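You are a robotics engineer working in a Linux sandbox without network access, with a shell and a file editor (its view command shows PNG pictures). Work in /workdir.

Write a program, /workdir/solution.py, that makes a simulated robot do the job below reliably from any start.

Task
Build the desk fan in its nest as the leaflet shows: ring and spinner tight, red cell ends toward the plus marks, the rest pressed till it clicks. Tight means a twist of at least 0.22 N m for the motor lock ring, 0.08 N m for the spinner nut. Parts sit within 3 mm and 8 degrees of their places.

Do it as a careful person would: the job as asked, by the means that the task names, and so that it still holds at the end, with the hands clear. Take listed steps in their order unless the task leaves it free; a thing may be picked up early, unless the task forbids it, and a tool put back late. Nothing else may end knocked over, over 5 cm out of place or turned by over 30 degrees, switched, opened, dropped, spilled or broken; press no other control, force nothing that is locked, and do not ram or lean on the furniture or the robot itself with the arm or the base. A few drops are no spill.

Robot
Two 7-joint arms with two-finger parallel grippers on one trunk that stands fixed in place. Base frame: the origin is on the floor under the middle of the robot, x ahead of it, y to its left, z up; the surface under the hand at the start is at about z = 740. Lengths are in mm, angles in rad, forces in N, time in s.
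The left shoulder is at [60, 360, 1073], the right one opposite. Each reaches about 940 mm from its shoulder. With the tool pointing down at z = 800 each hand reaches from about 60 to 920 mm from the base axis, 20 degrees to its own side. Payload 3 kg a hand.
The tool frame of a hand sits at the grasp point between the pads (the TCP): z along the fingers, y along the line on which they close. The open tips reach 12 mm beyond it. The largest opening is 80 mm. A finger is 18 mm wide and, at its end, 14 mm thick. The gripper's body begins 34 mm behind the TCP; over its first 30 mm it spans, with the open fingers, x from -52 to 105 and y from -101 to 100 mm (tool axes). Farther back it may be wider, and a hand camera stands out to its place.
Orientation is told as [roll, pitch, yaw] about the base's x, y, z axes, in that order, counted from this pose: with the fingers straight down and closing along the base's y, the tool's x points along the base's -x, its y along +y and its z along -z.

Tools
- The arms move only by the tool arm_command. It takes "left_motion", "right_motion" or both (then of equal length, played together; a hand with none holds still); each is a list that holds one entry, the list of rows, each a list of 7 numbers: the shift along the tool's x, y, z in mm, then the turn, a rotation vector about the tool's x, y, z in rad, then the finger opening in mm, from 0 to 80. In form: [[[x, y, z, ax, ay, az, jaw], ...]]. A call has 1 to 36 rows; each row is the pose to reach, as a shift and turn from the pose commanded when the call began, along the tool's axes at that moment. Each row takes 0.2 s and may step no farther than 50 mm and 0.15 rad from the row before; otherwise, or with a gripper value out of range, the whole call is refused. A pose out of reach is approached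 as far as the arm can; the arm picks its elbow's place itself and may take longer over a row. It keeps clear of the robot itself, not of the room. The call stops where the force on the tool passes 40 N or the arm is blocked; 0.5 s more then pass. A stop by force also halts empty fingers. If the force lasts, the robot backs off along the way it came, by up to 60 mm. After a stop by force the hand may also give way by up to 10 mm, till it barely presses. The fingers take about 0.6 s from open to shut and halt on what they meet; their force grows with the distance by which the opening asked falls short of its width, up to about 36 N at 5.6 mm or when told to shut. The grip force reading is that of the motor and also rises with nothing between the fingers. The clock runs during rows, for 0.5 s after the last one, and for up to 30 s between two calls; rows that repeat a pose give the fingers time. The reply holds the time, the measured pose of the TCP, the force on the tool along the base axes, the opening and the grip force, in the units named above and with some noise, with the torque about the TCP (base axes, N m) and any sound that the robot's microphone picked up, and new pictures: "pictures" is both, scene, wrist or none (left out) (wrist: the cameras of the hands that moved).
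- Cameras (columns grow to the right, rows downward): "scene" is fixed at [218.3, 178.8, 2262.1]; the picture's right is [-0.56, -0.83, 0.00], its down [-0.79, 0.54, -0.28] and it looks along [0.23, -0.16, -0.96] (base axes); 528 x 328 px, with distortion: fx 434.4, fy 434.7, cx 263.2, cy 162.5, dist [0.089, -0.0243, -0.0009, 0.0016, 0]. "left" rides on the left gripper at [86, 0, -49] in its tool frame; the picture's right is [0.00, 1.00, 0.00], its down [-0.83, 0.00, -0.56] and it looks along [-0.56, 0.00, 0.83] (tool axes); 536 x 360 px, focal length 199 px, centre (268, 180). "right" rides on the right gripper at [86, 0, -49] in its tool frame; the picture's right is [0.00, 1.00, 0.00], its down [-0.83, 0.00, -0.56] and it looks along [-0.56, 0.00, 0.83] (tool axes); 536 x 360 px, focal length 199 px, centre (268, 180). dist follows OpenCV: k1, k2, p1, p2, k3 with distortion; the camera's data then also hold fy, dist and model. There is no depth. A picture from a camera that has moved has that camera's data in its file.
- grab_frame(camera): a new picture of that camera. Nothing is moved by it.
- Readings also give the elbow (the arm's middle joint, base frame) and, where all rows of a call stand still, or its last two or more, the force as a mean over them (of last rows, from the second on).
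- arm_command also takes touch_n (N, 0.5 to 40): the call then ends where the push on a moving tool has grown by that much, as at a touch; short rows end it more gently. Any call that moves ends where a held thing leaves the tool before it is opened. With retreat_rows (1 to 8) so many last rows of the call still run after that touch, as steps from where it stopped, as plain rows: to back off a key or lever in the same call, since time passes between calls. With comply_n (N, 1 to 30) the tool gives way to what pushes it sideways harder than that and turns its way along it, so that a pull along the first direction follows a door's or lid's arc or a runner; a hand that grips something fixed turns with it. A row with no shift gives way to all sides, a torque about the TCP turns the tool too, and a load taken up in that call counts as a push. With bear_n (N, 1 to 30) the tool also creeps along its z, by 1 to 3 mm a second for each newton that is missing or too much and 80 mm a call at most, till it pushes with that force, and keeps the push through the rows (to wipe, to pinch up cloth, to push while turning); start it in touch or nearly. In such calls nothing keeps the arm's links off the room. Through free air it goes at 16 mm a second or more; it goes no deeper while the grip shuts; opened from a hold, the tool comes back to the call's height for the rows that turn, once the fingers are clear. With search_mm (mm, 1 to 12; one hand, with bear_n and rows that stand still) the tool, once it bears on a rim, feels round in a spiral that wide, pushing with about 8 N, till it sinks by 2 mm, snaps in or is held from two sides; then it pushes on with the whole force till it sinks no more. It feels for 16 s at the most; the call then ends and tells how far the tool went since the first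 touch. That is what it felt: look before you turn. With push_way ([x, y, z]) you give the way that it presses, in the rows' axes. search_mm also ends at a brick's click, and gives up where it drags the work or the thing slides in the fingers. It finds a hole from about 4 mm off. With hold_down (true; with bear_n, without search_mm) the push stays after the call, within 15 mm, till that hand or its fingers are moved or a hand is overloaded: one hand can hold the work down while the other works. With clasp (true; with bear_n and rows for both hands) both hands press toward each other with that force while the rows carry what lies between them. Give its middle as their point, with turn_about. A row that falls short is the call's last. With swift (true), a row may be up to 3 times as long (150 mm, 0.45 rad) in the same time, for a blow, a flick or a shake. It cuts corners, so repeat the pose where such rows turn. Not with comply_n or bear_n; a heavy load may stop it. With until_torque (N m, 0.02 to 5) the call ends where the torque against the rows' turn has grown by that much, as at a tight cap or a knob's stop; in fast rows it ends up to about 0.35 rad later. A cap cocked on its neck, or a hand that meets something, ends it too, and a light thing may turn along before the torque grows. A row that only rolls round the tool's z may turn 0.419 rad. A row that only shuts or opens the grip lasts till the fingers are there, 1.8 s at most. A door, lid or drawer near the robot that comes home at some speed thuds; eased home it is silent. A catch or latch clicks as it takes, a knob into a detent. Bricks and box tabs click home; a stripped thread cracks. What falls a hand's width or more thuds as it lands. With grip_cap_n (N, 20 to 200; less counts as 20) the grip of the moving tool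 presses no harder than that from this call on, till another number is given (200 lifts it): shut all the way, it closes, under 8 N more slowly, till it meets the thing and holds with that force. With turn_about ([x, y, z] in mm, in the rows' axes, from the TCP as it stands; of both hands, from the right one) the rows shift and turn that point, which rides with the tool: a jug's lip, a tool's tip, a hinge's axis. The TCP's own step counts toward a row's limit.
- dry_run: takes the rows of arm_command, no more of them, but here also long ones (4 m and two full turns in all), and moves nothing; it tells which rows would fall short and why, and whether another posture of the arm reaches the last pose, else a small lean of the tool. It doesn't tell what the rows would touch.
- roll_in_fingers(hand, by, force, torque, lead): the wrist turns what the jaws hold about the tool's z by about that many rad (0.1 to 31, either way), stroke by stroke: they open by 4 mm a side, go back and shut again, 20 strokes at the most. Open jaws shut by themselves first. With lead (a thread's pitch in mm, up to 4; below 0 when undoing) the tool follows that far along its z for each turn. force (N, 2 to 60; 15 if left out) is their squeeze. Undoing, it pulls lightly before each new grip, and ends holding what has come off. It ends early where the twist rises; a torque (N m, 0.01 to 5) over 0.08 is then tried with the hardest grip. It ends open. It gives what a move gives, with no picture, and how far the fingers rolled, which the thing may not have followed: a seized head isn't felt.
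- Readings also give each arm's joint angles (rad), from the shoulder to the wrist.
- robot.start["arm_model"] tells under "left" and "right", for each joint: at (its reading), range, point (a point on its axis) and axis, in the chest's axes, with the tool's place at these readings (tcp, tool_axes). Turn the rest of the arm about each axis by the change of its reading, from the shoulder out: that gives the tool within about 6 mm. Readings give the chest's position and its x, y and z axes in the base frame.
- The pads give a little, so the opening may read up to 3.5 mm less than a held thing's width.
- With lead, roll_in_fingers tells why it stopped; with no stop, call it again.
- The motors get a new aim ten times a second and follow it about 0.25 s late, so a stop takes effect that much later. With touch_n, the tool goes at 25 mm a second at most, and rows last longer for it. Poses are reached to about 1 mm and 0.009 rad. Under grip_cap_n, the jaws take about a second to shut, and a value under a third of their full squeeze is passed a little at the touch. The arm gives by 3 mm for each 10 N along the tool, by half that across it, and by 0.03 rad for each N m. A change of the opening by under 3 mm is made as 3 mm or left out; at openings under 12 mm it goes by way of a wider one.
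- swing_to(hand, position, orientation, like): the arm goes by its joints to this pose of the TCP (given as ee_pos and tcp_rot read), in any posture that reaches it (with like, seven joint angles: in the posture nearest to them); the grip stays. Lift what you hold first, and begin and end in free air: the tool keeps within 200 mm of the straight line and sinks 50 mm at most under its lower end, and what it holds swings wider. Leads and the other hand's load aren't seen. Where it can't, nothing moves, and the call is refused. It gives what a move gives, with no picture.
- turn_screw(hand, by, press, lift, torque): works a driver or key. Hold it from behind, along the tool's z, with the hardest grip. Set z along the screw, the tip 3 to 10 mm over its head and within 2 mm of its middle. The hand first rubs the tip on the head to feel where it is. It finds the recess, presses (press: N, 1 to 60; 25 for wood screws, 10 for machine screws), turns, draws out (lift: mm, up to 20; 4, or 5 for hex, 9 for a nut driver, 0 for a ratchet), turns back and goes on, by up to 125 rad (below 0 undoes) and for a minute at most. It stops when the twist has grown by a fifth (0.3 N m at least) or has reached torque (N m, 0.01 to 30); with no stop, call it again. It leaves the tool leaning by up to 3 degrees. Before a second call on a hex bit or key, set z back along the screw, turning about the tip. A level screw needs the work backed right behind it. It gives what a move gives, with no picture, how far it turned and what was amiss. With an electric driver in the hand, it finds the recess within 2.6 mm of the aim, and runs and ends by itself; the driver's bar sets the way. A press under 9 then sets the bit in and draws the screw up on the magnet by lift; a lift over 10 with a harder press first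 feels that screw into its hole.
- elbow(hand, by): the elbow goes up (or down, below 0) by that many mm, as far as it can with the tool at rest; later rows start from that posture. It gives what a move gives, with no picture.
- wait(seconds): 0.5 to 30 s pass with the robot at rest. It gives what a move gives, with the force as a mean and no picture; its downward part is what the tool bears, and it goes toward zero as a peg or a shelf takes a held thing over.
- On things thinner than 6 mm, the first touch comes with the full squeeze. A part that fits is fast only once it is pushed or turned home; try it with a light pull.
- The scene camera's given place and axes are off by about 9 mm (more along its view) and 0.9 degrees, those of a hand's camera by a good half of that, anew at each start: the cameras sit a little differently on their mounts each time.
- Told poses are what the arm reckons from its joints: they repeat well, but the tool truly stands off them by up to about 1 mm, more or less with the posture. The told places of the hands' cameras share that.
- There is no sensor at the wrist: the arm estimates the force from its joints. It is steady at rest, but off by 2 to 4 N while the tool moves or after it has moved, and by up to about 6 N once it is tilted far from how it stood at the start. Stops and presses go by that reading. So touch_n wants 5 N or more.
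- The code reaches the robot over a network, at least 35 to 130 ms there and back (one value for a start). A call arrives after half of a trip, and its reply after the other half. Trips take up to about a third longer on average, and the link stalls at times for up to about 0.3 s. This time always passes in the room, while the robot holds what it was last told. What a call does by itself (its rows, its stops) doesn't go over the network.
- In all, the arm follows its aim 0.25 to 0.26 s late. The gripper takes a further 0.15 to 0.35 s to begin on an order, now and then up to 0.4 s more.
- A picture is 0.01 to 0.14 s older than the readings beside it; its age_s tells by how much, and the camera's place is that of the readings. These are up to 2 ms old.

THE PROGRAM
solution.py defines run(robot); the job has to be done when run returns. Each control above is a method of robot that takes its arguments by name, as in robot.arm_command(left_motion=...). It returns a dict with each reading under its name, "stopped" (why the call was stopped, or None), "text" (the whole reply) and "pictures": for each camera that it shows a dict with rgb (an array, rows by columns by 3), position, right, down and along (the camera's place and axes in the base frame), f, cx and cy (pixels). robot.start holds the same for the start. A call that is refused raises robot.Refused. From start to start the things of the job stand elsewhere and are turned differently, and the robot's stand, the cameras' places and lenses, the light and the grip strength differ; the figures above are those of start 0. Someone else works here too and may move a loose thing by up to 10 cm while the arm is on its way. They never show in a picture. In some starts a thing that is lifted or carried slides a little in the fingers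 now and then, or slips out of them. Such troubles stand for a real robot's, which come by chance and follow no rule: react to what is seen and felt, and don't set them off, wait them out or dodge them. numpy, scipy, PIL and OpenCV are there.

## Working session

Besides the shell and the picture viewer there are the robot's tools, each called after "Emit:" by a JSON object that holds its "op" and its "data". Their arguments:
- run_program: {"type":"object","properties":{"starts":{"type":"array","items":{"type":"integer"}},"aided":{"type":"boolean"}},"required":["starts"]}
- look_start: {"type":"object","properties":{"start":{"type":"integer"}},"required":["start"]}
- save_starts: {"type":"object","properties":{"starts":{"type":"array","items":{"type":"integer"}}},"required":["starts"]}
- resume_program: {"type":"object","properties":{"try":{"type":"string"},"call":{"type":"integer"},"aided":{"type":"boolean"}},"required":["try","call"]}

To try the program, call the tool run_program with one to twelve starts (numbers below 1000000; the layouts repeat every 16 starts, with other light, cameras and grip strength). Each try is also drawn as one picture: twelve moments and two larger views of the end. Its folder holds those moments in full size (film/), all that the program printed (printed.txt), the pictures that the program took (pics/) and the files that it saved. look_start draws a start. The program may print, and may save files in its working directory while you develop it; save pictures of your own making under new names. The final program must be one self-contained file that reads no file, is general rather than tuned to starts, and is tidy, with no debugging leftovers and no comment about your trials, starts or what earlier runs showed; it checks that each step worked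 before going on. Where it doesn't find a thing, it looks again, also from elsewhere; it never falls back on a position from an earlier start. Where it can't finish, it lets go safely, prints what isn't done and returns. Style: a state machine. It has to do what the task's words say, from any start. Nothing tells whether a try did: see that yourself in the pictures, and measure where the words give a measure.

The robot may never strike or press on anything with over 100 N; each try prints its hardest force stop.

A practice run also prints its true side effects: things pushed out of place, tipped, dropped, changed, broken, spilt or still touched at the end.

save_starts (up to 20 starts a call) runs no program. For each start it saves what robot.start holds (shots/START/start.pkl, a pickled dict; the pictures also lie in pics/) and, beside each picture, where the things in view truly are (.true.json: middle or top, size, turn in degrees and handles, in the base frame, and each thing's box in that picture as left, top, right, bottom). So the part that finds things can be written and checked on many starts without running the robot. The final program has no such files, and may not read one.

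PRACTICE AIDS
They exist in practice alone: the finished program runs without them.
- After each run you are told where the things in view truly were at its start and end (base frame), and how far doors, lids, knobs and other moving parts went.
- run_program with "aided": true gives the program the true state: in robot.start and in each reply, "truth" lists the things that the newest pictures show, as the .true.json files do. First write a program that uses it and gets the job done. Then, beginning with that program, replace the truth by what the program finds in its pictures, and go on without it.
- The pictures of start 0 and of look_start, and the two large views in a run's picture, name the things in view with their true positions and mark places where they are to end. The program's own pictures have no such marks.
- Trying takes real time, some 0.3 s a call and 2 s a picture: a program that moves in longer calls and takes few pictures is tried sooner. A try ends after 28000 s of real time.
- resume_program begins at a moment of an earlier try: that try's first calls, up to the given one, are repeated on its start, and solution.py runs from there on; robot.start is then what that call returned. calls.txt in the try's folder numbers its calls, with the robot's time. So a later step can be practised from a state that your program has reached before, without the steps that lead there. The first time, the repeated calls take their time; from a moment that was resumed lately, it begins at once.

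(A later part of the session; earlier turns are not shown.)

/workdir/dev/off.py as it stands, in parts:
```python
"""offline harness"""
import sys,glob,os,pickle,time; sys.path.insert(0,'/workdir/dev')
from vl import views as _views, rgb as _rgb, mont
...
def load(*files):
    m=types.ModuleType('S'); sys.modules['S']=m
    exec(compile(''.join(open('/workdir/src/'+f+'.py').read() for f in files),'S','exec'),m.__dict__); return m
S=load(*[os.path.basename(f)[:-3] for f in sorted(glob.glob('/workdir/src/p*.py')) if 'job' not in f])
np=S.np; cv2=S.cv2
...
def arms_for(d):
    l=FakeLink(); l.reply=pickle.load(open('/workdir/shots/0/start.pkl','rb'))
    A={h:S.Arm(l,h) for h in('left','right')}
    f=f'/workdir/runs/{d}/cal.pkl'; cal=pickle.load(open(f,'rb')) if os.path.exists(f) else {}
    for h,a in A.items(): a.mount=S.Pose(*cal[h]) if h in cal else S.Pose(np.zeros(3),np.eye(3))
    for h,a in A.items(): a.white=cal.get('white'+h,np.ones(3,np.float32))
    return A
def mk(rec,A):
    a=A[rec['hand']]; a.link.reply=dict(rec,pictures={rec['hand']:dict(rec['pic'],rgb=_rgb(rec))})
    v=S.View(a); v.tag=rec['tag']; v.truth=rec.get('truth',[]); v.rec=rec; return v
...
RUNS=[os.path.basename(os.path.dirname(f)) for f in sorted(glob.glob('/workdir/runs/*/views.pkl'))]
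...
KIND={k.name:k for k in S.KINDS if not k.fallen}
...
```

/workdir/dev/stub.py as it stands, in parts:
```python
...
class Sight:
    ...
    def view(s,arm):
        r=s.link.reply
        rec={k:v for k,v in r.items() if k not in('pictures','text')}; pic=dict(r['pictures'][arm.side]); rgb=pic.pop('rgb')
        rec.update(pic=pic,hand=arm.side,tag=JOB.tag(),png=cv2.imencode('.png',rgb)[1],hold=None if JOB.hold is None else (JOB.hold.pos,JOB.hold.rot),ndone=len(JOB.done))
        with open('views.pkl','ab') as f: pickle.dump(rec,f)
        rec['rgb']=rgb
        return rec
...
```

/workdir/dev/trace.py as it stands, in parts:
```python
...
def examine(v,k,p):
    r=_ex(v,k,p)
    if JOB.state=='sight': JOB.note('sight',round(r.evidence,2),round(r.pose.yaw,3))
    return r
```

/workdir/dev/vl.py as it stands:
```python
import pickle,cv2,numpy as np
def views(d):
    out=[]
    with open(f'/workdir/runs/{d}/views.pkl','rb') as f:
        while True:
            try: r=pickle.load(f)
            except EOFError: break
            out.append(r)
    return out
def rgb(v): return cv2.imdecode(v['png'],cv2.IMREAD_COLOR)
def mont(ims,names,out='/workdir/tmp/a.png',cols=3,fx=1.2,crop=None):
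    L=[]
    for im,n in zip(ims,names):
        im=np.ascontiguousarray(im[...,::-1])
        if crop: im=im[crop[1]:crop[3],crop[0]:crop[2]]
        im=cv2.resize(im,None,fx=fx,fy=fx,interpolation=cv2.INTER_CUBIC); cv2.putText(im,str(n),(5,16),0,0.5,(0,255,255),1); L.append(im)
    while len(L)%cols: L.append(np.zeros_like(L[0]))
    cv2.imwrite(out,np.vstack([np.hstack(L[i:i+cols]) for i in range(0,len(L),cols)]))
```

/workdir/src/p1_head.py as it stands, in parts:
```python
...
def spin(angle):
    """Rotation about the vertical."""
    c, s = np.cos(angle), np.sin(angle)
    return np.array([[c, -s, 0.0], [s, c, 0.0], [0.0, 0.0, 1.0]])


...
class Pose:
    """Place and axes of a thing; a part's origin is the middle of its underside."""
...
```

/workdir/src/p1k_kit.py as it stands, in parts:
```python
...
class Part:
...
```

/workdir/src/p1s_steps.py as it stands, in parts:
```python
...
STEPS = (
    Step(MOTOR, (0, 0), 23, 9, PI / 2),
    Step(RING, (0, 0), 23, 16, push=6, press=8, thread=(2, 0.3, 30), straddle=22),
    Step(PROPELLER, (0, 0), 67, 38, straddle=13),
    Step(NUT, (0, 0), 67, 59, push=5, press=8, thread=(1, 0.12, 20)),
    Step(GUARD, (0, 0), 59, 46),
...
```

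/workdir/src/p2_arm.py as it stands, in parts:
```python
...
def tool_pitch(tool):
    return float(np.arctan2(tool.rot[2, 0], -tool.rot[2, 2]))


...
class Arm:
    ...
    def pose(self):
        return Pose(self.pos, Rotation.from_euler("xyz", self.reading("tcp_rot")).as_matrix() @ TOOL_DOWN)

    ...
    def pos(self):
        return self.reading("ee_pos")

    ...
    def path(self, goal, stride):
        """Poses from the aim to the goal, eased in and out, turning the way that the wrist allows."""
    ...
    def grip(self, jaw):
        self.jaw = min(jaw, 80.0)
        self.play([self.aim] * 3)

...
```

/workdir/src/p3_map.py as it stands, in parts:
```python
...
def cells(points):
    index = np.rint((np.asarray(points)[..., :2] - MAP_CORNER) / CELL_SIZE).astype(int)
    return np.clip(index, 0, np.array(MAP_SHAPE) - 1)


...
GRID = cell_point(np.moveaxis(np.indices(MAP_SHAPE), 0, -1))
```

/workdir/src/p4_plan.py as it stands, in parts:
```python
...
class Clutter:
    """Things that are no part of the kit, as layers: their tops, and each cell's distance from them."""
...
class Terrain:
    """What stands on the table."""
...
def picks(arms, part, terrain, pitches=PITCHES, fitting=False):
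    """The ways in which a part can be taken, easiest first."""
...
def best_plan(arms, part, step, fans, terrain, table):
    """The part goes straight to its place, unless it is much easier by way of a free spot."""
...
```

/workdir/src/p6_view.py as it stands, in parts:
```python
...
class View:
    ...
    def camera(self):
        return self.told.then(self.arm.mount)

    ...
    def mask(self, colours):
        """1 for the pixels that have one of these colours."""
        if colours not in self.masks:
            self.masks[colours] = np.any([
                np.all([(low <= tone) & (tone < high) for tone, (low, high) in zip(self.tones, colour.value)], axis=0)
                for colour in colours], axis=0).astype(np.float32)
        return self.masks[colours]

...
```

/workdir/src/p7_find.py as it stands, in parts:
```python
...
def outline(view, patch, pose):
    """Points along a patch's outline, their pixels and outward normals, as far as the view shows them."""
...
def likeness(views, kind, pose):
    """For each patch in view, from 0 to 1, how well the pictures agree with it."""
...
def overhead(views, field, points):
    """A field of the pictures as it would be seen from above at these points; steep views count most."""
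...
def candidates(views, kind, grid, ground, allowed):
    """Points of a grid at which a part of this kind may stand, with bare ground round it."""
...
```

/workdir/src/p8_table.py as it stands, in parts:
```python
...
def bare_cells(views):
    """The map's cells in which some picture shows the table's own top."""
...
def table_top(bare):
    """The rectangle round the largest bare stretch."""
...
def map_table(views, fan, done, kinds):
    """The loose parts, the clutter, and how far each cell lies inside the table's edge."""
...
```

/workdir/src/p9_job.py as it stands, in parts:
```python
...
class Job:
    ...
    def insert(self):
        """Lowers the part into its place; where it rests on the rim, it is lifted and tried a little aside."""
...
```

View /workdir/tmp/a.png

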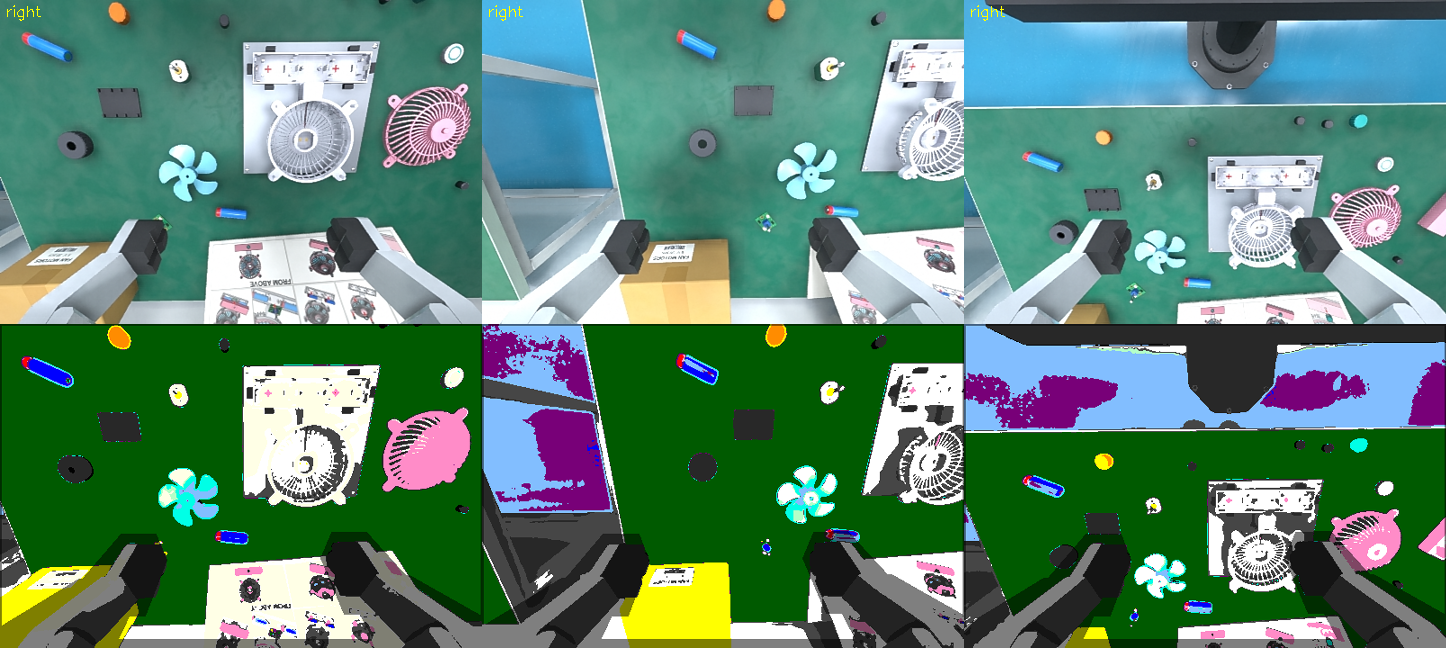

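```bash
cd /workdir && cat > tmp/t_pp2.py <<'EOF'
import sys; sys.path.insert(0,'/workdir/dev')
from off import *
from off import _views
cv2.setNumThreads(1)
np.set_printoptions(suppress=True,precision=2)
old=S.PROPELLER
new=S.replace(old,looks=tuple(S.replace(p,colours=(S.SKY,S.MINT,S.TEAL)) if p.colours else p for p in old.looks))
runs=[r for r in RUNS if os.path.exists(f'/workdir/runs/{r}/cal.pkl')][::-1]
seen=set(); L=[]
for r in runs:
    s=r.split('start')[1]
    if s not in seen: seen.add(s); L.append(r)
t0=time.time()
for d in L[int(sys.argv[1])::2]:
    if time.time()-t0>200: break
    R=_views(d); A=arms_for(d)
    recs=[r for r in R if r['tag'].startswith('survey')][:8]
    if len(recs)<8 or recs[0]['ndone']>2: continue
    views=[mk(r,A) for r in recs]
    G=S.GRID[::1,::1]
    ground=S.overhead(views,lambda v:v.mask((S.GREEN,)),G)
    fan=S.Pose(*recs[0]['fan'])
    try: inner=S.ndimage.binary_erosion(S.table_top(S.bare_cells(views)),iterations=3)
    except Exception: continue
    def nearest(kind, point):
        showing = [view for view in views if len(S.outline(view, kind.looks[0], S.Pose(point, np.eye(3)))[0]) >= 6]
        return sorted(showing, key=lambda view: np.linalg.norm(view.camera.pos - point))[:3]
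    o=[]
    for k in (old,new):
        E=sorted([S.examine(nearest(k,p),k,p) for p in S.candidates(views,k,G,ground,inner)],key=lambda e:-e.evidence)
        if E:
            l=S.likeness(nearest(k,E[0].pose.pos),k,E[0].pose)
            o.append(f"{E[0].pose.pos[:2].round(1)} key {l[0]*l[1]:.2f} ev {E[0].evidence:.2f} next {E[1].evidence if len(E)>1 else -1:.2f}")
        else: o.append('none')
    print(d,' | '.join(o),flush=True)
EOF
(python3 tmp/t_pp2.py 0 > tmp/o1.txt 2>&1 & python3 tmp/t_pp2.py 1 > tmp/o2.txt 2>&1; wait); cat tmp/o1.txt tmp/o2.txt | awk '{print}' | sort -t'y' -k2 | cut -c1-140
```

```text
042_start212 [ 654.9 -246.4] key 0.27 ev 0.00 next -1.00 | [ 654.9 -246.4] key 0.79 ev 1.29 next -1.00
025_start111 [ 574.9 -189.8] key 0.28 ev 0.00 next -1.00 | [ 574.9 -189.8] key 0.86 ev 1.36 next -1.00
038_start13 [ 754.6 -134.9] key 0.42 ev 0.92 next -1.00 | [ 754.6 -134.9] key 0.79 ev 1.29 next -1.00
025_start106 [ 768.4 -170.2] key 0.42 ev 0.92 next -1.00 | [ 768.4 -170.2] key 0.86 ev 1.36 next -1.00
033_start156 [643.1 -36.2] key 0.51 ev 1.01 next -1.00 | [643.1 -36.2] key 0.85 ev 1.35 next -1.00
018_start20 [ 654.4 -249.4] key 0.54 ev 1.04 next -1.00 | [ 654.4 -249.4] key 0.84 ev 1.34 next -1.00
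030_start127 [ 576.6 -188.4] key 0.58 ev 1.08 next -1.00 | [ 576.6 -188.4] key 0.81 ev 1.31 next -1.00
029_start119 [701.2 -27.5] key 0.61 ev 1.11 next -1.00 | [701.2 -27.5] key 0.87 ev 1.37 next -1.00
028_start113 [692.  -88.2] key 0.64 ev 1.14 next -1.00 | [692.  -88.2] key 0.88 ev 1.38 next -1.00
025_start104 [ 739. -111.] key 0.67 ev 1.17 next -1.00 | [ 739. -111.] key 0.83 ev 1.33 next -1.00
025_start109 [ 751.4 -135.7] key 0.68 ev 1.18 next -1.00 | [ 751.4 -135.7] key 0.78 ev 1.28 next -1.00
040_start15 [ 575.7 -189.2] key 0.69 ev 1.19 next -1.00 | [ 575.7 -189.2] key 0.87 ev 1.37 next -1.00
031_start150 [ 620.  -107.9] key 0.70 ev 1.20 next -1.00 | [ 620.  -107.9] key 0.80 ev 1.30 next -1.00
029_start132 [ 655.5 -249.7] key 0.70 ev 1.20 next -1.00 | [ 655.5 -249.7] key 0.80 ev 1.30 next -1.00
016_start29 [ 753.  -135.8] key 0.70 ev 1.20 next -1.00 | [ 753.  -135.8] key 0.81 ev 1.31 next -1.00
037_start5 [ 802.6 -158.5] key 0.70 ev 1.20 next -1.00 | [ 802.6 -158.5] key 0.81 ev 1.31 next -1.00
038_start12 [640.6 -37.4] key 0.70 ev 1.20 next -1.00 | [640.6 -37.4] key 0.80 ev 1.30 next -1.00
037_start1 [691.9 -90. ] key 0.70 ev 1.20 next -1.00 | [691.9 -90. ] key 0.79 ev 1.29 next -1.00
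029_start129 [694.1 -89.3] key 0.70 ev 1.20 next -1.00 | [694.1 -89.3] key 0.80 ev 1.30 next -1.00
031_start151 [702.4 -29.1] key 0.70 ev 1.20 next -1.00 | [702.4 -29.1] key 0.80 ev 1.30 next -1.00
033_start153 [ 606.8 -111.8] key 0.71 ev 1.21 next -1.00 | [ 606.8 -111.8] key 0.85 ev 1.35 next -1.00
033_start157 [ 751.9 -134.5] key 0.71 ev 1.21 next -1.00 | [ 751.9 -134.5] key 0.81 ev 1.31 next -1.00
030_start141 [ 754.3 -136.2] key 0.71 ev 1.21 next -1.00 | [ 754.3 -136.2] key 0.85 ev 1.35 next -1.00
025_start100 [ 652.9 -245.6] key 0.72 ev 1.22 next -1.00 | [ 652.9 -245.6] key 0.81 ev 1.31 next -1.00
037_start2 [ 726.7 -147.5] key 0.72 ev 1.22 next -1.00 | [ 726.7 -147.5] key 0.81 ev 1.31 next -1.00
029_start125 [ 753.3 -135.7] key 0.72 ev 1.22 next -1.00 | [ 753.3 -135.7] key 0.84 ev 1.34 next -1.00
032_start149 [ 800.3 -157.8] key 0.72 ev 1.22 next -1.00 | [ 800.2 -157.7] key 0.91 ev 1.41 next -1.00
031_start140 [641.8 -35.3] key 0.72 ev 1.22 next -1.00 | [641.8 -35.3] key 0.83 ev 1.33 next -1.00
033_start161 [693.  -88.8] key 0.72 ev 1.22 next -1.00 | [693.  -88.8] key 0.81 ev 1.31 next -1.00
038_start7 [700.8 -26.8] key 0.72 ev 1.22 next -1.00 | [700.8 -26.8] key 0.83 ev 1.33 next -1.00
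031_start152 [ 735.7 -109.8] key 0.73 ev 1.22 next -1.00 | [ 735.7 -109.8] key 0.84 ev 1.35 next -1.00
033_start159 [ 575.2 -185.9] key 0.73 ev 1.23 next -1.00 | [ 575.2 -185.9] key 0.88 ev 1.38 next -1.00
025_start105 [ 609.6 -110.9] key 0.73 ev 1.23 next -1.00 | [ 609.6 -110.9] key 0.84 ev 1.34 next -1.00
037_start4 [ 654.9 -247.3] key 0.73 ev 1.23 next -1.00 | [ 654.9 -247.3] key 0.83 ev 1.33 next -1.00
030_start136 [ 736.1 -111.9] key 0.73 ev 1.23 next -1.00 | [ 736.1 -111.9] key 0.82 ev 1.32 next -1.00
029_start122 [ 767.9 -171.8] key 0.73 ev 1.23 next -1.00 | [ 767.9 -171.8] key 0.82 ev 1.32 next -1.00
029_start128 [ 777.1 -309.3] key 0.73 ev 1.23 next -1.00 | [ 777.1 -309.3] key 0.82 ev 1.32 next -1.00
029_start131 [ 848.9 -239.5] key 0.73 ev 1.23 next -1.00 | [ 848.9 -239.5] key 0.82 ev 1.32 next -1.00
031_start147 [ 851.2 -239.1] key 0.73 ev 1.23 next -1.00 | [ 851.2 -239.1] key 0.83 ev 1.33 next -1.00
018_start23 [700.4 -29.5] key 0.73 ev 1.23 next -1.00 | [700.4 -29.5] key 0.84 ev 1.34 next -1.00
025_start103 [701. -27.] key 0.73 ev 1.23 next -1.00 | [701. -27.] key 0.85 ev 1.35 next -1.00
030_start137 [ 609.2 -114. ] key 0.74 ev 1.24 next -1.00 | [ 609.2 -114. ] key 0.87 ev 1.37 next -1.00
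042_start214 [ 618.4 -105. ] key 0.74 ev 1.24 next -1.00 | [ 618.4 -105. ] key 0.85 ev 1.35 next -1.00
033_start162 [ 727.3 -146.4] key 0.74 ev 1.24 next -1.00 | [ 727.3 -146.4] key 0.85 ev 1.35 next -1.00
028_start120 [ 736.9 -109.6] key 0.74 ev 1.24 next -1.00 | [ 736.9 -109.6] key 0.85 ev 1.35 next -1.00
033_start154 [ 768.9 -171.6] key 0.74 ev 1.24 next -1.00 | [ 768.9 -171.6] key 0.83 ev 1.33 next -1.00
033_start160 [ 778.4 -308.4] key 0.74 ev 1.24 next -1.00 | [ 778.4 -308.4] key 0.82 ev 1.32 next -1.00
028_start117 [ 800.9 -156.8] key 0.74 ev 1.24 next -1.00 | [ 800.9 -156.8] key 0.85 ev 1.35 next -1.00
025_start107 [ 860.5 -263.2] key 0.74 ev 1.24 next -1.00 | [ 860.5 -263.2] key 0.87 ev 1.37 next -1.00
028_start123 [ 863.1 -265.1] key 0.74 ev 1.24 next -1.00 | [ 863.1 -265.1] key 0.84 ev 1.34 next -1.00
029_start121 [ 606.9 -112.5] key 0.75 ev 1.25 next -1.00 | [ 606.9 -112.5] key 0.86 ev 1.36 next -1.00
030_start134 [ 619.5 -104.4] key 0.75 ev 1.25 next -1.00 | [ 619.5 -104.4] key 0.85 ev 1.35 next -1.00
033_start164 [ 651.7 -246.5] key 0.75 ev 1.25 next -1.00 | [ 651.7 -246.5] key 0.86 ev 1.36 next -1.00
028_start116 [ 653.8 -247. ] key 0.75 ev 1.25 next -1.00 | [ 653.8 -247. ] key 0.86 ev 1.36 next -1.00
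032_start148 [ 655.7 -248.9] key 0.75 ev 1.25 next -1.00 | [ 655.7 -248.9] key 0.86 ev 1.36 next -1.00
031_start146 [ 727.6 -144.6] key 0.75 ev 1.25 next -1.00 | [ 727.6 -144.6] key 0.88 ev 1.38 next -1.00
038_start8 [ 737.5 -112.9] key 0.75 ev 1.25 next -1.00 | [ 737.5 -112.9] key 0.85 ev 1.35 next -1.00
029_start124 [642.5 -34.5] key 0.75 ev 1.25 next -1.00 | [642.5 -34.5] key 0.85 ev 1.35 next -1.00
030_start135 [701.5 -31. ] key 0.75 ev 1.25 next -1.00 | [701.5 -31.1] key 0.88 ev 1.38 next -1.00
025_start102 [ 618.8 -104.6] key 0.76 ev 1.26 next -1.00 | [ 618.8 -104.6] key 0.86 ev 1.36 next -1.00
018_start22 [ 620.2 -103. ] key 0.76 ev 1.26 next -1.00 | [ 620.2 -103. ] key 0.87 ev 1.37 next -1.00
040_start18 [ 728.1 -144.4] key 0.76 ev 1.26 next -1.00 | [ 728.1 -144.4] key 0.86 ev 1.36 next -1.00
033_start158 [ 845.7 -217.2] key 0.76 ev 1.26 next -1.00 | [ 845.7 -217.2] key 0.84 ev 1.34 next -1.00
025_start110 [ 846.1 -215. ] key 0.76 ev 1.26 next -1.00 | [ 846.1 -215. ] key 0.85 ev 1.35 next -1.00
040_start19 [ 850.  -237.2] key 0.76 ev 1.26 next -1.00 | [ 850.  -237.2] key 0.86 ev 1.36 next -1.00
028_start115 [ 851.6 -239. ] key 0.76 ev 1.26 next -1.00 | [ 851.6 -239. ] key 0.87 ev 1.37 next -1.00
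033_start155 [ 864.5 -264.3] key 0.76 ev 1.26 next -1.00 | [ 864.5 -264.3] key 0.87 ev 1.37 next -1.00
025_start108 [640.1 -35.9] key 0.76 ev 1.26 next -1.00 | [640.1 -35.9] key 0.87 ev 1.37 next -1.00
037_start3 [ 849.1 -240.8] key 0.77 ev 1.20 next -1.00 | [ 849.1 -240.8] key 0.85 ev 1.28 next -1.00
042_start222 [ 846.4 -215.4] key 0.77 ev 1.26 next -1.00 | [ 846.4 -215.4] key 0.84 ev 1.34 next -1.00
031_start143 [ 574.7 -188.5] key 0.77 ev 1.27 next -1.00 | [ 574.7 -188.5] key 0.91 ev 1.41 next -1.00
038_start6 [ 621.  -103.5] key 0.77 ev 1.27 next -1.00 | [ 621.  -103.5] key 0.88 ev 1.38 next -1.00
029_start130 [ 728.4 -144.9] key 0.77 ev 1.27 next -1.00 | [ 728.4 -144.9] key 0.87 ev 1.37 next -1.00
038_start10 [ 770.  -170.6] key 0.77 ev 1.27 next -1.00 | [ 770.  -170.6] key 0.87 ev 1.37 next -1.00
037_start0 [ 775.3 -306.5] key 0.77 ev 1.27 next -1.00 | [ 775.3 -306.5] key 0.87 ev 1.37 next -1.00
031_start144 [ 777.6 -308.4] key 0.77 ev 1.27 next -1.00 | [ 777.6 -308.4] key 0.88 ev 1.38 next -1.00
028_start112 [ 779.2 -308.9] key 0.77 ev 1.27 next -1.00 | [ 779.2 -308.9] key 0.86 ev 1.36 next -1.00
038_start11 [ 862.4 -262.3] key 0.77 ev 1.27 next -1.00 | [ 862.4 -262.3] key 0.86 ev 1.36 next -1.00
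040_start17 [694.3 -88.4] key 0.77 ev 1.27 next -1.00 | [694.3 -88.4] key 0.87 ev 1.37 next -1.00
038_start9 [ 608.3 -112.5] key 0.78 ev 1.28 next -1.00 | [ 608.3 -112.5] key 0.89 ev 1.39 next -1.00
028_start118 [ 621.  -105.1] key 0.78 ev 1.28 next -1.00 | [ 621.  -105.1] key 0.89 ev 1.39 next -1.00
028_start114 [ 726.1 -146.3] key 0.78 ev 1.28 next -1.00 | [ 726.1 -146.3] key 0.88 ev 1.38 next -1.00
031_start138 [ 768.  -167.7] key 0.78 ev 1.28 next -1.00 | [ 768.  -167.7] key 0.87 ev 1.37 next -1.00
030_start126 [ 845.8 -215.7] key 0.78 ev 1.28 next -1.00 | [ 845.8 -215.7] key 0.86 ev 1.36 next -1.00
030_start133 [ 801.2 -157.8] key 0.79 ev 1.28 next -1.00 | [ 801.2 -157.8] key 0.90 ev 1.40 next -1.00
040_start16 [ 777.2 -311.3] key 0.79 ev 1.29 next -1.00 | [ 777.2 -311.4] key 0.90 ev 1.40 next -1.00
018_start21 [ 800.8 -155.4] key 0.79 ev 1.29 next -1.00 | [ 800.8 -155.4] key 0.89 ev 1.39 next -1.00
030_start139 [ 861.9 -266.1] key 0.79 ev 1.29 next -1.00 | [ 861.9 -266.1] key 0.88 ev 1.38 next -1.00
031_start145 [692.4 -86.1] key 0.79 ev 1.29 next -1.00 | [692.4 -86.1] key 0.89 ev 1.39 next -1.00
030_start142 [ 847.  -216.4] key 0.80 ev 1.17 next -1.00 | [ 847.  -216.5] key 0.89 ev 1.26 next -1.00
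025_start101 [ 802.4 -155. ] key 0.80 ev 1.30 next -1.00 | [ 802.4 -155. ] key 0.91 ev 1.41 next -1.00
033_start163 [ 849.1 -241.5] key 0.80 ev 1.30 next -1.00 | [ 849.1 -241.5] key 0.91 ev 1.41 next -1.00
040_start14 [ 846.1 -216.9] key 0.81 ev 1.31 next -1.00 | [ 846.1 -216.9] key 0.89 ev 1.39 next -1.00
```

```bash
cd /workdir && cat > tmp/t_stat.py <<'EOF'
import glob,re,collections,ast
ev=collections.defaultdict(list); H=collections.defaultdict(list)
need={' motor':1,'k ring':1,'peller':1,'er nut':1,' guard':1,'ng cap':4,'re cap':1,'y cell':2,' board':1,' cover':1,'d knob':1}
for f in sorted(glob.glob('runs/0[234]*/trace.txt')):
    d=f.split('/')[1]
    if d[:3]<'025': continue
    L=open(f).read().split('\n')
    s=[l for l in L if l.startswith('# survey')]
    if s:
        try:
            P=ast.literal_eval(re.sub(r'np\.float\d+\(([^)]*)\)',r'\1',s[0][9:s[0].rindex(']')+1]))
            for k,n in need.items():
                e=sorted([p[-1] for p in P if p[0]==k],reverse=True)+[0]*4
                ev[k].append((e[n-1],d))
        except Exception as e: print(d,e)
    if d[:3] in('035','036','037','038','039','040'): continue
    cur=[]
    for l in L:
        m=re.match(r'\d+ insert:(\S+) .*bear_n\': ([\d.]+).* F=\[.*?, .*?, (.*?)\].* H=([-\d.]+)',l)
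        if m: cur.append((m[1],float(m[2]),float(m[4])))
        elif cur and not ' insert:' in l:
            H[cur[-1][0]].append((cur[-1][2],d,[c[1:] for c in cur])); cur=[]
for k,v in ev.items(): print(k,len(v),[(e,d[:3]+d[9:]) for e,d in sorted(v)[:6]], sorted(v)[len(v)//2][0])
for k in('fan_motor','fan_propeller','speed_board','front_guard'):
    v=sorted(H[k],reverse=True); print(k,len(v),[x[0] for x in v])
    for x in v[:8]: print('   ',x)
EOF
python3 tmp/t_stat.py | cut -c1-700
```

```text
 motor 110 [(0, '0391'), (0.64, '025105'), (0.97, '030135'), (1.05, '030137'), (1.06, '028121'), (1.1, '029121')] 1.34
k ring 110 [(0, '0391'), (1.38, '029126'), (1.38, '030142'), (1.38, '033158'), (1.38, '04014'), (1.38, '042222')] 1.5
peller 110 [(0, '025111'), (0, '0391'), (0, '042212'), (0.92, '025106'), (0.92, '03813'), (1.01, '033156')] 1.24
er nut 110 [(0.49, '030142'), (0.51, '031145'), (0.52, '030133'), (0.52, '033163'), (0.55, '028114'), (0.55, '031143')] 0.69
 guard 110 [(0.72, '028121'), (0.83, '029121'), (3.58, '025103'), (3.8, '029128'), (3.81, '028117'), (3.83, '025105')] 4.97
ng cap 110 [(0, '025101'), (0, '030141'), (0, '031138'), (0.26, '030142'), (0.26, '032149'), (0.29, '031149')] 0.6
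re cap 110 [(0, '032148'), (0, '032149'), (0.45, '029122'), (0.48, '028122'), (0.48, '03810'), (0.49, '025103')] 0.53
y cell 110 [(0, '032148'), (0, '032149'), (0.55, '031143'), (0.7, '031148'), (0.75, '04016'), (0.76, '030142')] 0.92
 board 110 [(0, '032148'), (0, '032149'), (0.29, '042212'), (0.37, '029119'), (0.41, '04019'), (0.47, '0352')] 1.18
 cover 110 [(0, '032148'), (0, '032149'), (1.18, '030133'), (1.18, '030139'), (1.34, '030135'), (1.36, '0370')] 1.5
d knob 110 [(0, '032148'), (0, '032149'), (0.47, '025100'), (0.48, '0364'), (0.49, '031145'), (0.5, '031148')] 0.69
fan_motor 76 [11.4, 11.3, 11.3, 11.1, 11.1, 11.0, 11.0, 10.9, 10.8, 10.4, 8.4, 4.6, 3.4, 3.4, 0.4, 0.2, 0.2, 0.2, 0.2, 0.1, 0.1, 0.1, 0.1, 0.0, -0.0, 0.0, -0.0, -0.0, 0.0, -0.1, -0.1, -0.1, -0.1, -0.1, -0.1, -0.1, -0.1, -0.1, -0.1, -0.1, -0.1, -0.1, -0.2, -0.2, -0.2, -0.2, -0.2, -0.2, -0.2, -0.2, -0.2, -0.2, -0.2, -0.2, -0.2, -0.2, -0.2, -0.2, -0.2, -0.3, -0.3, -0.3, -0.3, -0.3, -0.3, -0.4, -0.4, -0.4, -0.4, -0.4, -0.4, -0.5, -0.5, -0.5, -0.6, -0.6]
    (11.4, '030_start141', [(8.0, 11.4), (12.0, 11.4)])
    (11.3, '033_start155', [(8.0, 11.6), (12.0, 11.3)])
    (11.3, '029_start128', [(8.0, 12.9), (8.0, 11.5), (12.0, 11.3)])
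    (11.1, '031_start144', [(8.0, 11.3), (12.0, 11.1)])
    (11.1, '030_start126', [(8.0, 12.9), (8.0, 12.8), (8.0, 11.9), (12.0, 11.1)])
    (11.0, '033_start159', [(8.0, 11.4), (12.0, 11.0)])
    (11.0, '029_start126', [(8.0, 11.6), (12.0, 11.5), (8.0, 12.5), (12.0, 12.4), (8.0, 11.7), (12.0, 11.0)])
    (10.9, '042_start222', [(8.0, 11.2), (12.0, 10.9)])
fan_propeller 75 [26.1, 7.6, 1.6, 1.3, 0.9, 0.8, 0.3, 0.2, 0.2, 0.1, 0.1, 0.1, 0.1, 0.1, 0.1, 0.1, 0.1, 0.1, -0.0, -0.0, 0.0, 0.0, -0.0, -0.0, -0.0, 0.0, 0.0, 0.0, -0.0, -0.1, -0.1, -0.1, -0.1, -0.1, -0.1, -0.1, -0.1, -0.1, -0.1, -0.1, -0.1, -0.1, -0.1, -0.1, -0.1, -0.1, -0.1, -0.2, -0.2, -0.2, -0.2, -0.2, -0.2, -0.2, -0.2, -0.2, -0.2, -0.2, -0.2, -0.2, -0.3, -0.3, -0.3, -0.3, -0.3, -0.3, -0.3, -0.3, -0.3, -0.4, -0.4, -0.4, -0.4, -0.4, -0.5]
    (26.1, '033_start162', [(8.0, 26.5), (12.0, 26.1)])
    (7.6, '029_start130', [(8.0, 26.3), (12.0, 7.6)])
    (1.6, '042_start222', [(8.0, 18.1), (12.0, 1.6)])
    (1.3, '028_start115', [(8.0, 25.4), (12.0, 1.3)])
    (0.9, '025_start101', [(8.0, 5.4), (12.0, 0.9)])
    (0.8, '031_start151', [(8.0, 26.3), (12.0, 0.8)])
    (0.3, '028_start119', [(8.0, 0.3), (12.0, 0.3)])
    (0.2, '033_start154', [(8.0, 0.2), (12.0, 0.2)])
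speed_board 70 [5.3, 4.2, 4.2, 0.6, 0.1, 0.1, 0.1, 0.0, 0.0, 0.0, -0.1, -0.1, -0.1, -0.1, -0.1, -0.1, -0.2, -0.2, -0.2, -0.2, -0.2, -0.2, -0.2, -0.2, -0.2, -0.2, -0.2, -0.2, -0.2, -0.2, -0.2, -0.2, -0.2, -0.3, -0.3, -0.3, -0.3, -0.3, -0.3, -0.3, -0.3, -0.3, -0.3, -0.4, -0.4, -0.4, -0.4, -0.4, -0.4, -0.4, -0.5, -0.5, -0.5, -0.5, -0.5, -0.5, -0.6, -0.6, -0.6, -0.6, -0.6, -0.6, -0.6, -0.7, -0.7, -0.8, -0.8, -0.9, -0.9, -0.9]
    (5.3, '029_start122', [(8.0, 6.1), (8.0, 5.8), (8.0, 5.8), (8.0, 6.0), (8.0, 6.1), (8.0, 6.2), (8.0, 6.1), (8.0, 5.8), (8.0, 5.9), (8.0, 5.5), (12.0, 5.5), (8.0, 5.4), (12.0, 5.3), (8.0, 8.0), (8.0, 8.1), (8.0, 8.2), (8.0, 8.0), (8.0, 5.4), (12.0, 4.9), (8.0, 5.4), (12.0, 5.3)])
    (4.2, '042_start222', [(8.0, 4.4), (12.0, 4.2)])
    (4.2, '042_start212', [(8.0, 5.0), (12.0, 5.0), (8.0, 4.3), (12.0, 4.2)])
    (0.6, '028_start116', [(8.0, 5.2), (12.0, 0.6)])
    (0.1, '031_start145', [(8.0, 0.1), (12.0, 0.1)])
    (0.1, '029_start130', [(8.0, 0.1), (12.0, 0.1)])
    (0.1, '025_start107', [(8.0, 0.2), (12.0, 0.1)])
    (0.0, '033_start160', [(8.0, 0.1), (12.0, 0.0)])
front_guard 82 [17.8, 17.1, 14.7, 14.6, 12.8, 1.9, 0.3, 0.2, 0.2, 0.2, 0.2, 0.2, 0.1, 0.1, 0.1, 0.1, 0.1, 0.1, 0.1, 0.0, 0.0, -0.0, -0.0, 0.0, 0.0, -0.0, -0.0, 0.0, 0.0, -0.0, 0.0, -0.0, -0.0, -0.0, -0.0, 0.0, 0.0, 0.0, -0.0, -0.0, -0.1, -0.1, -0.1, -0.1, -0.1, -0.1, -0.1, -0.1, -0.1, -0.1, -0.1, -0.1, -0.1, -0.1, -0.1, -0.1, -0.2, -0.2, -0.2, -0.2, -0.2, -0.2, -0.2, -0.2, -0.2, -0.2, -0.2, -0.2, -0.2, -0.2, -0.2, -0.3, -0.3, -0.3, -0.3, -0.3, -0.3, -0.4, -0.4, -0.4, -0.5, -0.5]
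    (17.8, '025_start111', [(8.0, 17.8)])
    (17.1, '033_start156', [(8.0, 17.1)])
    (14.7, '029_start122', [(8.0, 14.5), (8.0, 14.6), (8.0, 14.4), (8.0, 14.5), (8.0, 14.6), (8.0, 14.6), (8.0, 14.5), (8.0, 14.7), (8.0, 14.4), (8.0, 14.7), (8.0, 14.4), (8.0, 14.7), (8.0, 14.7), (8.0, 14.8), (8.0, 14.8), (8.0, 14.5), (8.0, 14.7)])
    (14.6, '029_start132', [(8.0, 14.6), (8.0, 14.9), (8.0, 14.4), (8.0, 14.6), (8.0, 14.7), (8.0, 14.7), (8.0, 14.8), (8.0, 14.6), (8.0, 14.6), (8.0, 14.5), (8.0, 14.7), (8.0, 14.8), (8.0, 14.7), (8.0, 14.8), (8.0, 14.7), (8.0, 14.9), (8.0, 14.6)])
    (12.8, '030_start133', [(8.0, 13.1), (8.0, 12.9), (8.0, 12.9), (8.0, 12.7), (8.0, 12.9), (8.0, 12.8), (8.0, 12.8), (8.0, 12.7), (8.0, 12.7), (8.0, 12.7), (8.0, 12.8), (8.0, 12.7), (8.0, 12.6), (8.0, 12.9), (8.0, 12.6), (8.0, 12.9), (8.0, 12.8)])
    (1.9, '033_start162', [(8.0, 1.9), (12.0, 1.9)])
    (0.3, '030_start137', [(8.0, 0.3), (12.0, 0.3)])
    (0.2, '030_start135', [(8.0, 0.3), (12.0, 0.2)])
```

```bash
cd /workdir && for d in 030_start141 033_start155 029_start128 031_start144 030_start126 033_start159 029_start126 042_start222; do echo $d; grep -E "(insert|press):fan_motor.*bear_n" runs/$d/trace.txt | sed -E 's/ r=\[[^]]*\]//; s/ Tz.*q3=[^ ]*//' | cut -c1-150 | tail -5; done; for d in 033_start162; do grep -E "(insert|press):fan_prop.*bear_n" runs/$d/trace.txt | sed -E 's/ r=\[[^]]*\]//; s/ Tz.*q3=[^ ]*//' | cut -c1-150 | tail -5; done;  for d in 042_start222 042_start212; do grep -E "(insert|press):speed_b.*bear_n" runs/$d/trace.txt | sed -E 's/ r=\[[^]]*\]//; s/ Tz.*q3=[^ ]*//' | cut -c1-150 | tail -6; done
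```

```text
030_start141
73 insert:fan_motor l t=151.7 n=6 {'bear_n': 8} p=[736.0, 80.1, 789.2] F=[-5.6, 2.6, 7.9] H=11.4 
74 insert:fan_motor l t=153.9 n=8 {'bear_n': 12.0} p=[736.3, 79.9, 789.2] F=[-7.3, 3.7, 11.1] H=11.4 
80 press:fan_motor l t=164.4 n=10 {'bear_n': 8} p=[736.5, 77.7, 830.3] F=[-2.4, -0.6, 7.3] 
81 press:fan_motor l t=166.6 n=8 {'bear_n': 20.0} p=[737.0, 77.9, 819.4] F=[-4.8, 2.4, 20.8] 
033_start155
73 insert:fan_motor r t=149.2 n=6 {'bear_n': 8} p=[686.0, 29.6, 789.5] F=[-4.6, 0.4, 7.2] H=11.6 
74 insert:fan_motor r t=151.5 n=8 {'bear_n': 12.0} p=[685.7, 29.8, 789.2] F=[-6.8, -1.1, 10.3] H=11.3 
80 press:fan_motor r t=161.4 n=10 {'bear_n': 8} p=[687.8, 29.5, 821.0] F=[2.5, 0.7, 7.8] 
029_start128
74 insert:fan_motor r t=148.6 n=6 {'bear_n': 8} p=[685.5, 28.2, 791.0] F=[-0.7, 0.5, 6.6] H=12.9 
78 insert:fan_motor r t=153.7 n=6 {'bear_n': 8} p=[684.6, 29.7, 789.6] F=[-6.2, -1.1, 7.0] H=11.5 
79 insert:fan_motor r t=155.9 n=8 {'bear_n': 12.0} p=[684.3, 29.8, 789.4] F=[-8.2, -2.5, 10.5] H=11.3 
85 press:fan_motor r t=165.5 n=10 {'bear_n': 8} p=[685.3, 28.0, 819.3] F=[-0.2, -1.2, 7.8] 
031_start144
74 insert:fan_motor r t=151.7 n=6 {'bear_n': 8} p=[686.2, 29.5, 788.9] F=[-7.0, -0.9, 6.6] H=11.3 
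75 insert:fan_motor r t=153.9 n=8 {'bear_n': 12.0} p=[686.0, 29.7, 788.7] F=[-8.7, -1.6, 10.8] H=11.1 
81 press:fan_motor r t=163.2 n=10 {'bear_n': 8} p=[686.7, 29.1, 819.0] F=[-1.3, 0.7, 7.9] 
030_start126
73 insert:fan_motor r t=152.1 n=6 {'bear_n': 8} p=[685.7, 29.6, 791.0] F=[0.1, -2.2, 5.7] H=12.9 
77 insert:fan_motor r t=157.4 n=6 {'bear_n': 8} p=[686.7, 31.1, 790.9] F=[-2.3, -3.9, 7.9] H=12.8 
81 insert:fan_motor r t=162.7 n=6 {'bear_n': 8} p=[684.2, 30.2, 790.0] F=[-4.7, -3.4, 6.2] H=11.9 
82 insert:fan_motor r t=164.9 n=8 {'bear_n': 12.0} p=[684.0, 29.7, 789.2] F=[-7.6, -5.7, 11.4] H=11.1 
87 press:fan_motor r t=174.1 n=10 {'bear_n': 8} p=[686.8, 30.8, 821.0] F=[2.3, 1.0, 7.6] 
033_start159
73 insert:fan_motor r t=147.6 n=6 {'bear_n': 8} p=[684.9, 32.1, 789.7] F=[-3.1, -1.6, 7.5] H=11.4 
74 insert:fan_motor r t=149.8 n=8 {'bear_n': 12.0} p=[684.8, 31.7, 789.3] F=[-5.3, -3.1, 11.1] H=11.0 
80 press:fan_motor r t=159.2 n=10 {'bear_n': 8} p=[685.1, 32.7, 818.6] F=[-2.7, -0.8, 9.0] 
029_start126
79 insert:fan_motor r t=159.6 n=8 {'bear_n': 12.0} p=[687.2, 30.7, 790.5] F=[-2.4, -2.6, 10.9] H=12.4 
84 insert:fan_motor r t=165.6 n=6 {'bear_n': 8} p=[684.4, 29.8, 789.8] F=[-4.6, -3.5, 7.0] H=11.7 
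85 insert:fan_motor r t=167.8 n=8 {'bear_n': 12.0} p=[684.3, 29.5, 789.1] F=[-7.0, -5.7, 10.0] H=11.0 
90 press:fan_motor r t=176.9 n=10 {'bear_n': 8} p=[685.4, 29.9, 823.2] F=[0.7, 0.1, 7.8] 
91 press:fan_motor r t=179.1 n=8 {'bear_n': 20.0} p=[687.4, 32.3, 820.6] F=[1.4, 2.5, 20.0] 
042_start222
73 insert:fan_motor r t=151.2 n=6 {'bear_n': 8} p=[683.8, 30.7, 789.6] F=[-3.4, -4.6, 8.6] H=11.2 
74 insert:fan_motor r t=153.3 n=8 {'bear_n': 12.0} p=[683.7, 30.5, 789.3] F=[-4.7, -5.5, 10.7] H=10.9 
79 press:fan_motor r t=161.9 n=10 {'bear_n': 8} p=[685.4, 31.4, 818.9] F=[-1.3, -2.7, 8.5] 
126 insert:fan_propeller r t=347.4 n=6 {'bear_n': 8} p=[635.5, 80.2, 832.5] F=[-2.6, -2.7, 7.4] H=26.5 
127 insert:fan_propeller r t=349.6 n=8 {'bear_n': 12.0} p=[635.0, 80.1, 832.1] F=[-3.9, -4.1, 11.2] H=26.1 
132 press:fan_propeller r t=358.9 n=10 {'bear_n': 8} p=[635.7, 80.2, 811.1] F=[-2.0, -2.2, 7.8] 
381 insert:speed_board r t=942.2 n=6 {'bear_n': 8} p=[561.3, 29.9, 786.2] F=[-1.3, -3.8, 6.8] H=4.4 
382 insert:speed_board r t=944.3 n=8 {'bear_n': 12.0} p=[561.9, 30.1, 786.0] F=[-2.3, -6.2, 10.9] H=4.2 
387 press:speed_board r t=952.8 n=10 {'bear_n': 8} p=[562.5, 30.0, 799.1] F=[-0.5, -5.4, 7.8] 
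500 insert:speed_board r t=1264.0 n=6 {'bear_n': 8} p=[463.0, -18.2, 787.0] F=[-3.1, -2.3, 9.2] H=5.0 
501 insert:speed_board r t=1266.2 n=8 {'bear_n': 12.0} p=[463.4, -17.9, 787.0] F=[-3.4, -2.3, 11.6] H=5.0 
505 insert:speed_board r t=1271.9 n=6 {'bear_n': 8} p=[461.8, -18.2, 786.3] F=[-2.9, -3.6, 7.5] H=4.3 
506 insert:speed_board r t=1274.1 n=8 {'bear_n': 12.0} p=[461.9, -18.3, 786.2] F=[-4.5, -6.5, 11.3] H=4.2 
511 press:speed_board r t=1283.2 n=10 {'bear_n': 8} p=[461.5, -18.6, 799.3] F=[-1.5, -0.8, 8.2] 
```

```bash
cd /workdir && cat > tmp/t_222.py <<'EOF'
import sys; sys.path.insert(0,'/workdir/dev')
from off import *
from off import _views
np.set_printoptions(suppress=True,precision=2)
d='042_start222'
R=_views(d); A=arms_for(d)
recs=[r for r in R if r['tag'].startswith('survey')][:8]
views=[mk(r,A) for r in recs]; fan=S.Pose(*recs[0]['fan'])
parts,clutter,table=S.map_table(views,fan,[],[k for k in S.KINDS if not k.fallen])
pickle.dump(([(p.kind.name,p.pose.pos,p.pose.rot) for p in parts],clutter.tops,clutter.gaps,table,fan.pos,fan.rot),open('tmp/m222.pkl','wb'))
print([(p.kind.name,p.pose.pos[:2]) for p in parts]); print(clutter.tops, clutter.gaps[tuple(S.cells(np.array([831,15.,0])))])
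EOF
python3 tmp/t_222.py; cat > tmp/t_222b.py <<'EOF'
import sys; sys.path.insert(0,'/workdir/dev')
from off import *
np.set_printoptions(suppress=True,precision=2)
P,tops,gaps,table,fp,fr=pickle.load(open('tmp/m222.pkl','rb'))
cl=S.Clutter(); cl.tops,cl.gaps=tops,gaps; fan=S.Pose(fp,fr)
A=arms_for('042_start222'); arms=list(A.values()); fans={a:fan for a in arms}
done=list(S.STEPS[:8]); step=S.STEPS[8]
loose=[S.Part(KIND[n],S.Pose(p,r)) for n,p,r in P if n in('battery cell','speed board','foot cover','speed knob','centre cap','cell holder')]
T=S.Terrain(cl,fan,done,loose)
for k in [k for k in S.KINDS if k.name=='retaining cap']:
  for pos in ([831,15],[836,5]):
    out=[]
    for yaw in range(-180,180,30) if k.fallen==1 else [0]:
        t=time.time(); part=S.Part(k,S.Pose(np.array([*pos,740.]),S.spin(np.radians(yaw+8))))
        p=S.best_plan(arms,part,step,fans,T,table)
        out.append((yaw+8,len(S.picks(arms,part,T)),p and (p.arm.side[0],float(p.grip.width),round(float(p.cost),1),round(S.tool_pitch(p.tool),2)),round(time.time()-t,1)))
    print(k.fallen,pos,out)
EOF
python3 tmp/t_222b.py
```

```text
[('front guard', array([730.4 , 272.89])), ('foot cover', array([595.93, 450.79])), ('fan propeller', array([ 846.38, -215.41])), ('speed board', array([ 521.41, -291.54])), ('motor lock ring', array([452.07, -64.13])), ('fan motor', array([ 722.49, -379.92])), ('battery cell', array([ 511.2 , -148.84])), ('battery cell', array([ 800.79, -340.51])), ('speed knob', array([491.55, 233.46])), ('retaining cap', array([458.53, 110.75])), ('spinner nut', array([ 594.27, -122.58])), ('cell holder', array([ 614.87, -314.85])), ('retaining cap', array([489.43,   2.57])), ('retaining cap', array([835.41,   5.54])), ('retaining cap', array([546.95, 262.34])), ('centre cap', array([551.91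, 202.69]))]
[14, 30, 45, 60, 78, 98, 118, 145, 175, 205, 240, 270] [ 85.   90.  100.  112.5 122.5 135.  147.5 162.5 180.  200.  222.5 245. ]
0 [831, 15] [(8, 1, ('l', 16.0, 12.4, 0.45), 1.8)]
0 [836, 5] [(8, 6, ('r', 16.0, 12.3, 0.45), 1.8)]
1 [831, 15] [(-172, 0, None, 0.1), (-142, 0, None, 0.1), (-112, 0, None, 0.1), (-82, 0, None, 0.1), (-52, 0, None, 0.1), (-22, 0, None, 0.1), (8, 0, None, 0.1), (38, 0, None, 0.1), (68, 0, None, 0.1), (98, 0, None, 0.1), (128, 0, None, 0.1), (158, 0, None, 0.1)]
1 [836, 5] [(-172, 0, None, 0.1), (-142, 0, None, 0.1), (-112, 0, None, 0.1), (-82, 0, None, 0.1), (-52, 0, None, 0.1), (-22, 0, None, 0.1), (8, 0, None, 0.1), (38, 0, None, 0.1), (68, 0, None, 0.1), (98, 0, None, 0.1), (128, 0, None, 0.1), (158, 0, None, 0.1)]
2 [831, 15] [(8, 0, None, 0.2)]
2 [836, 5] [(8, 2, ('r', 16.0, 21.5, 0.45), 0.8)]
```

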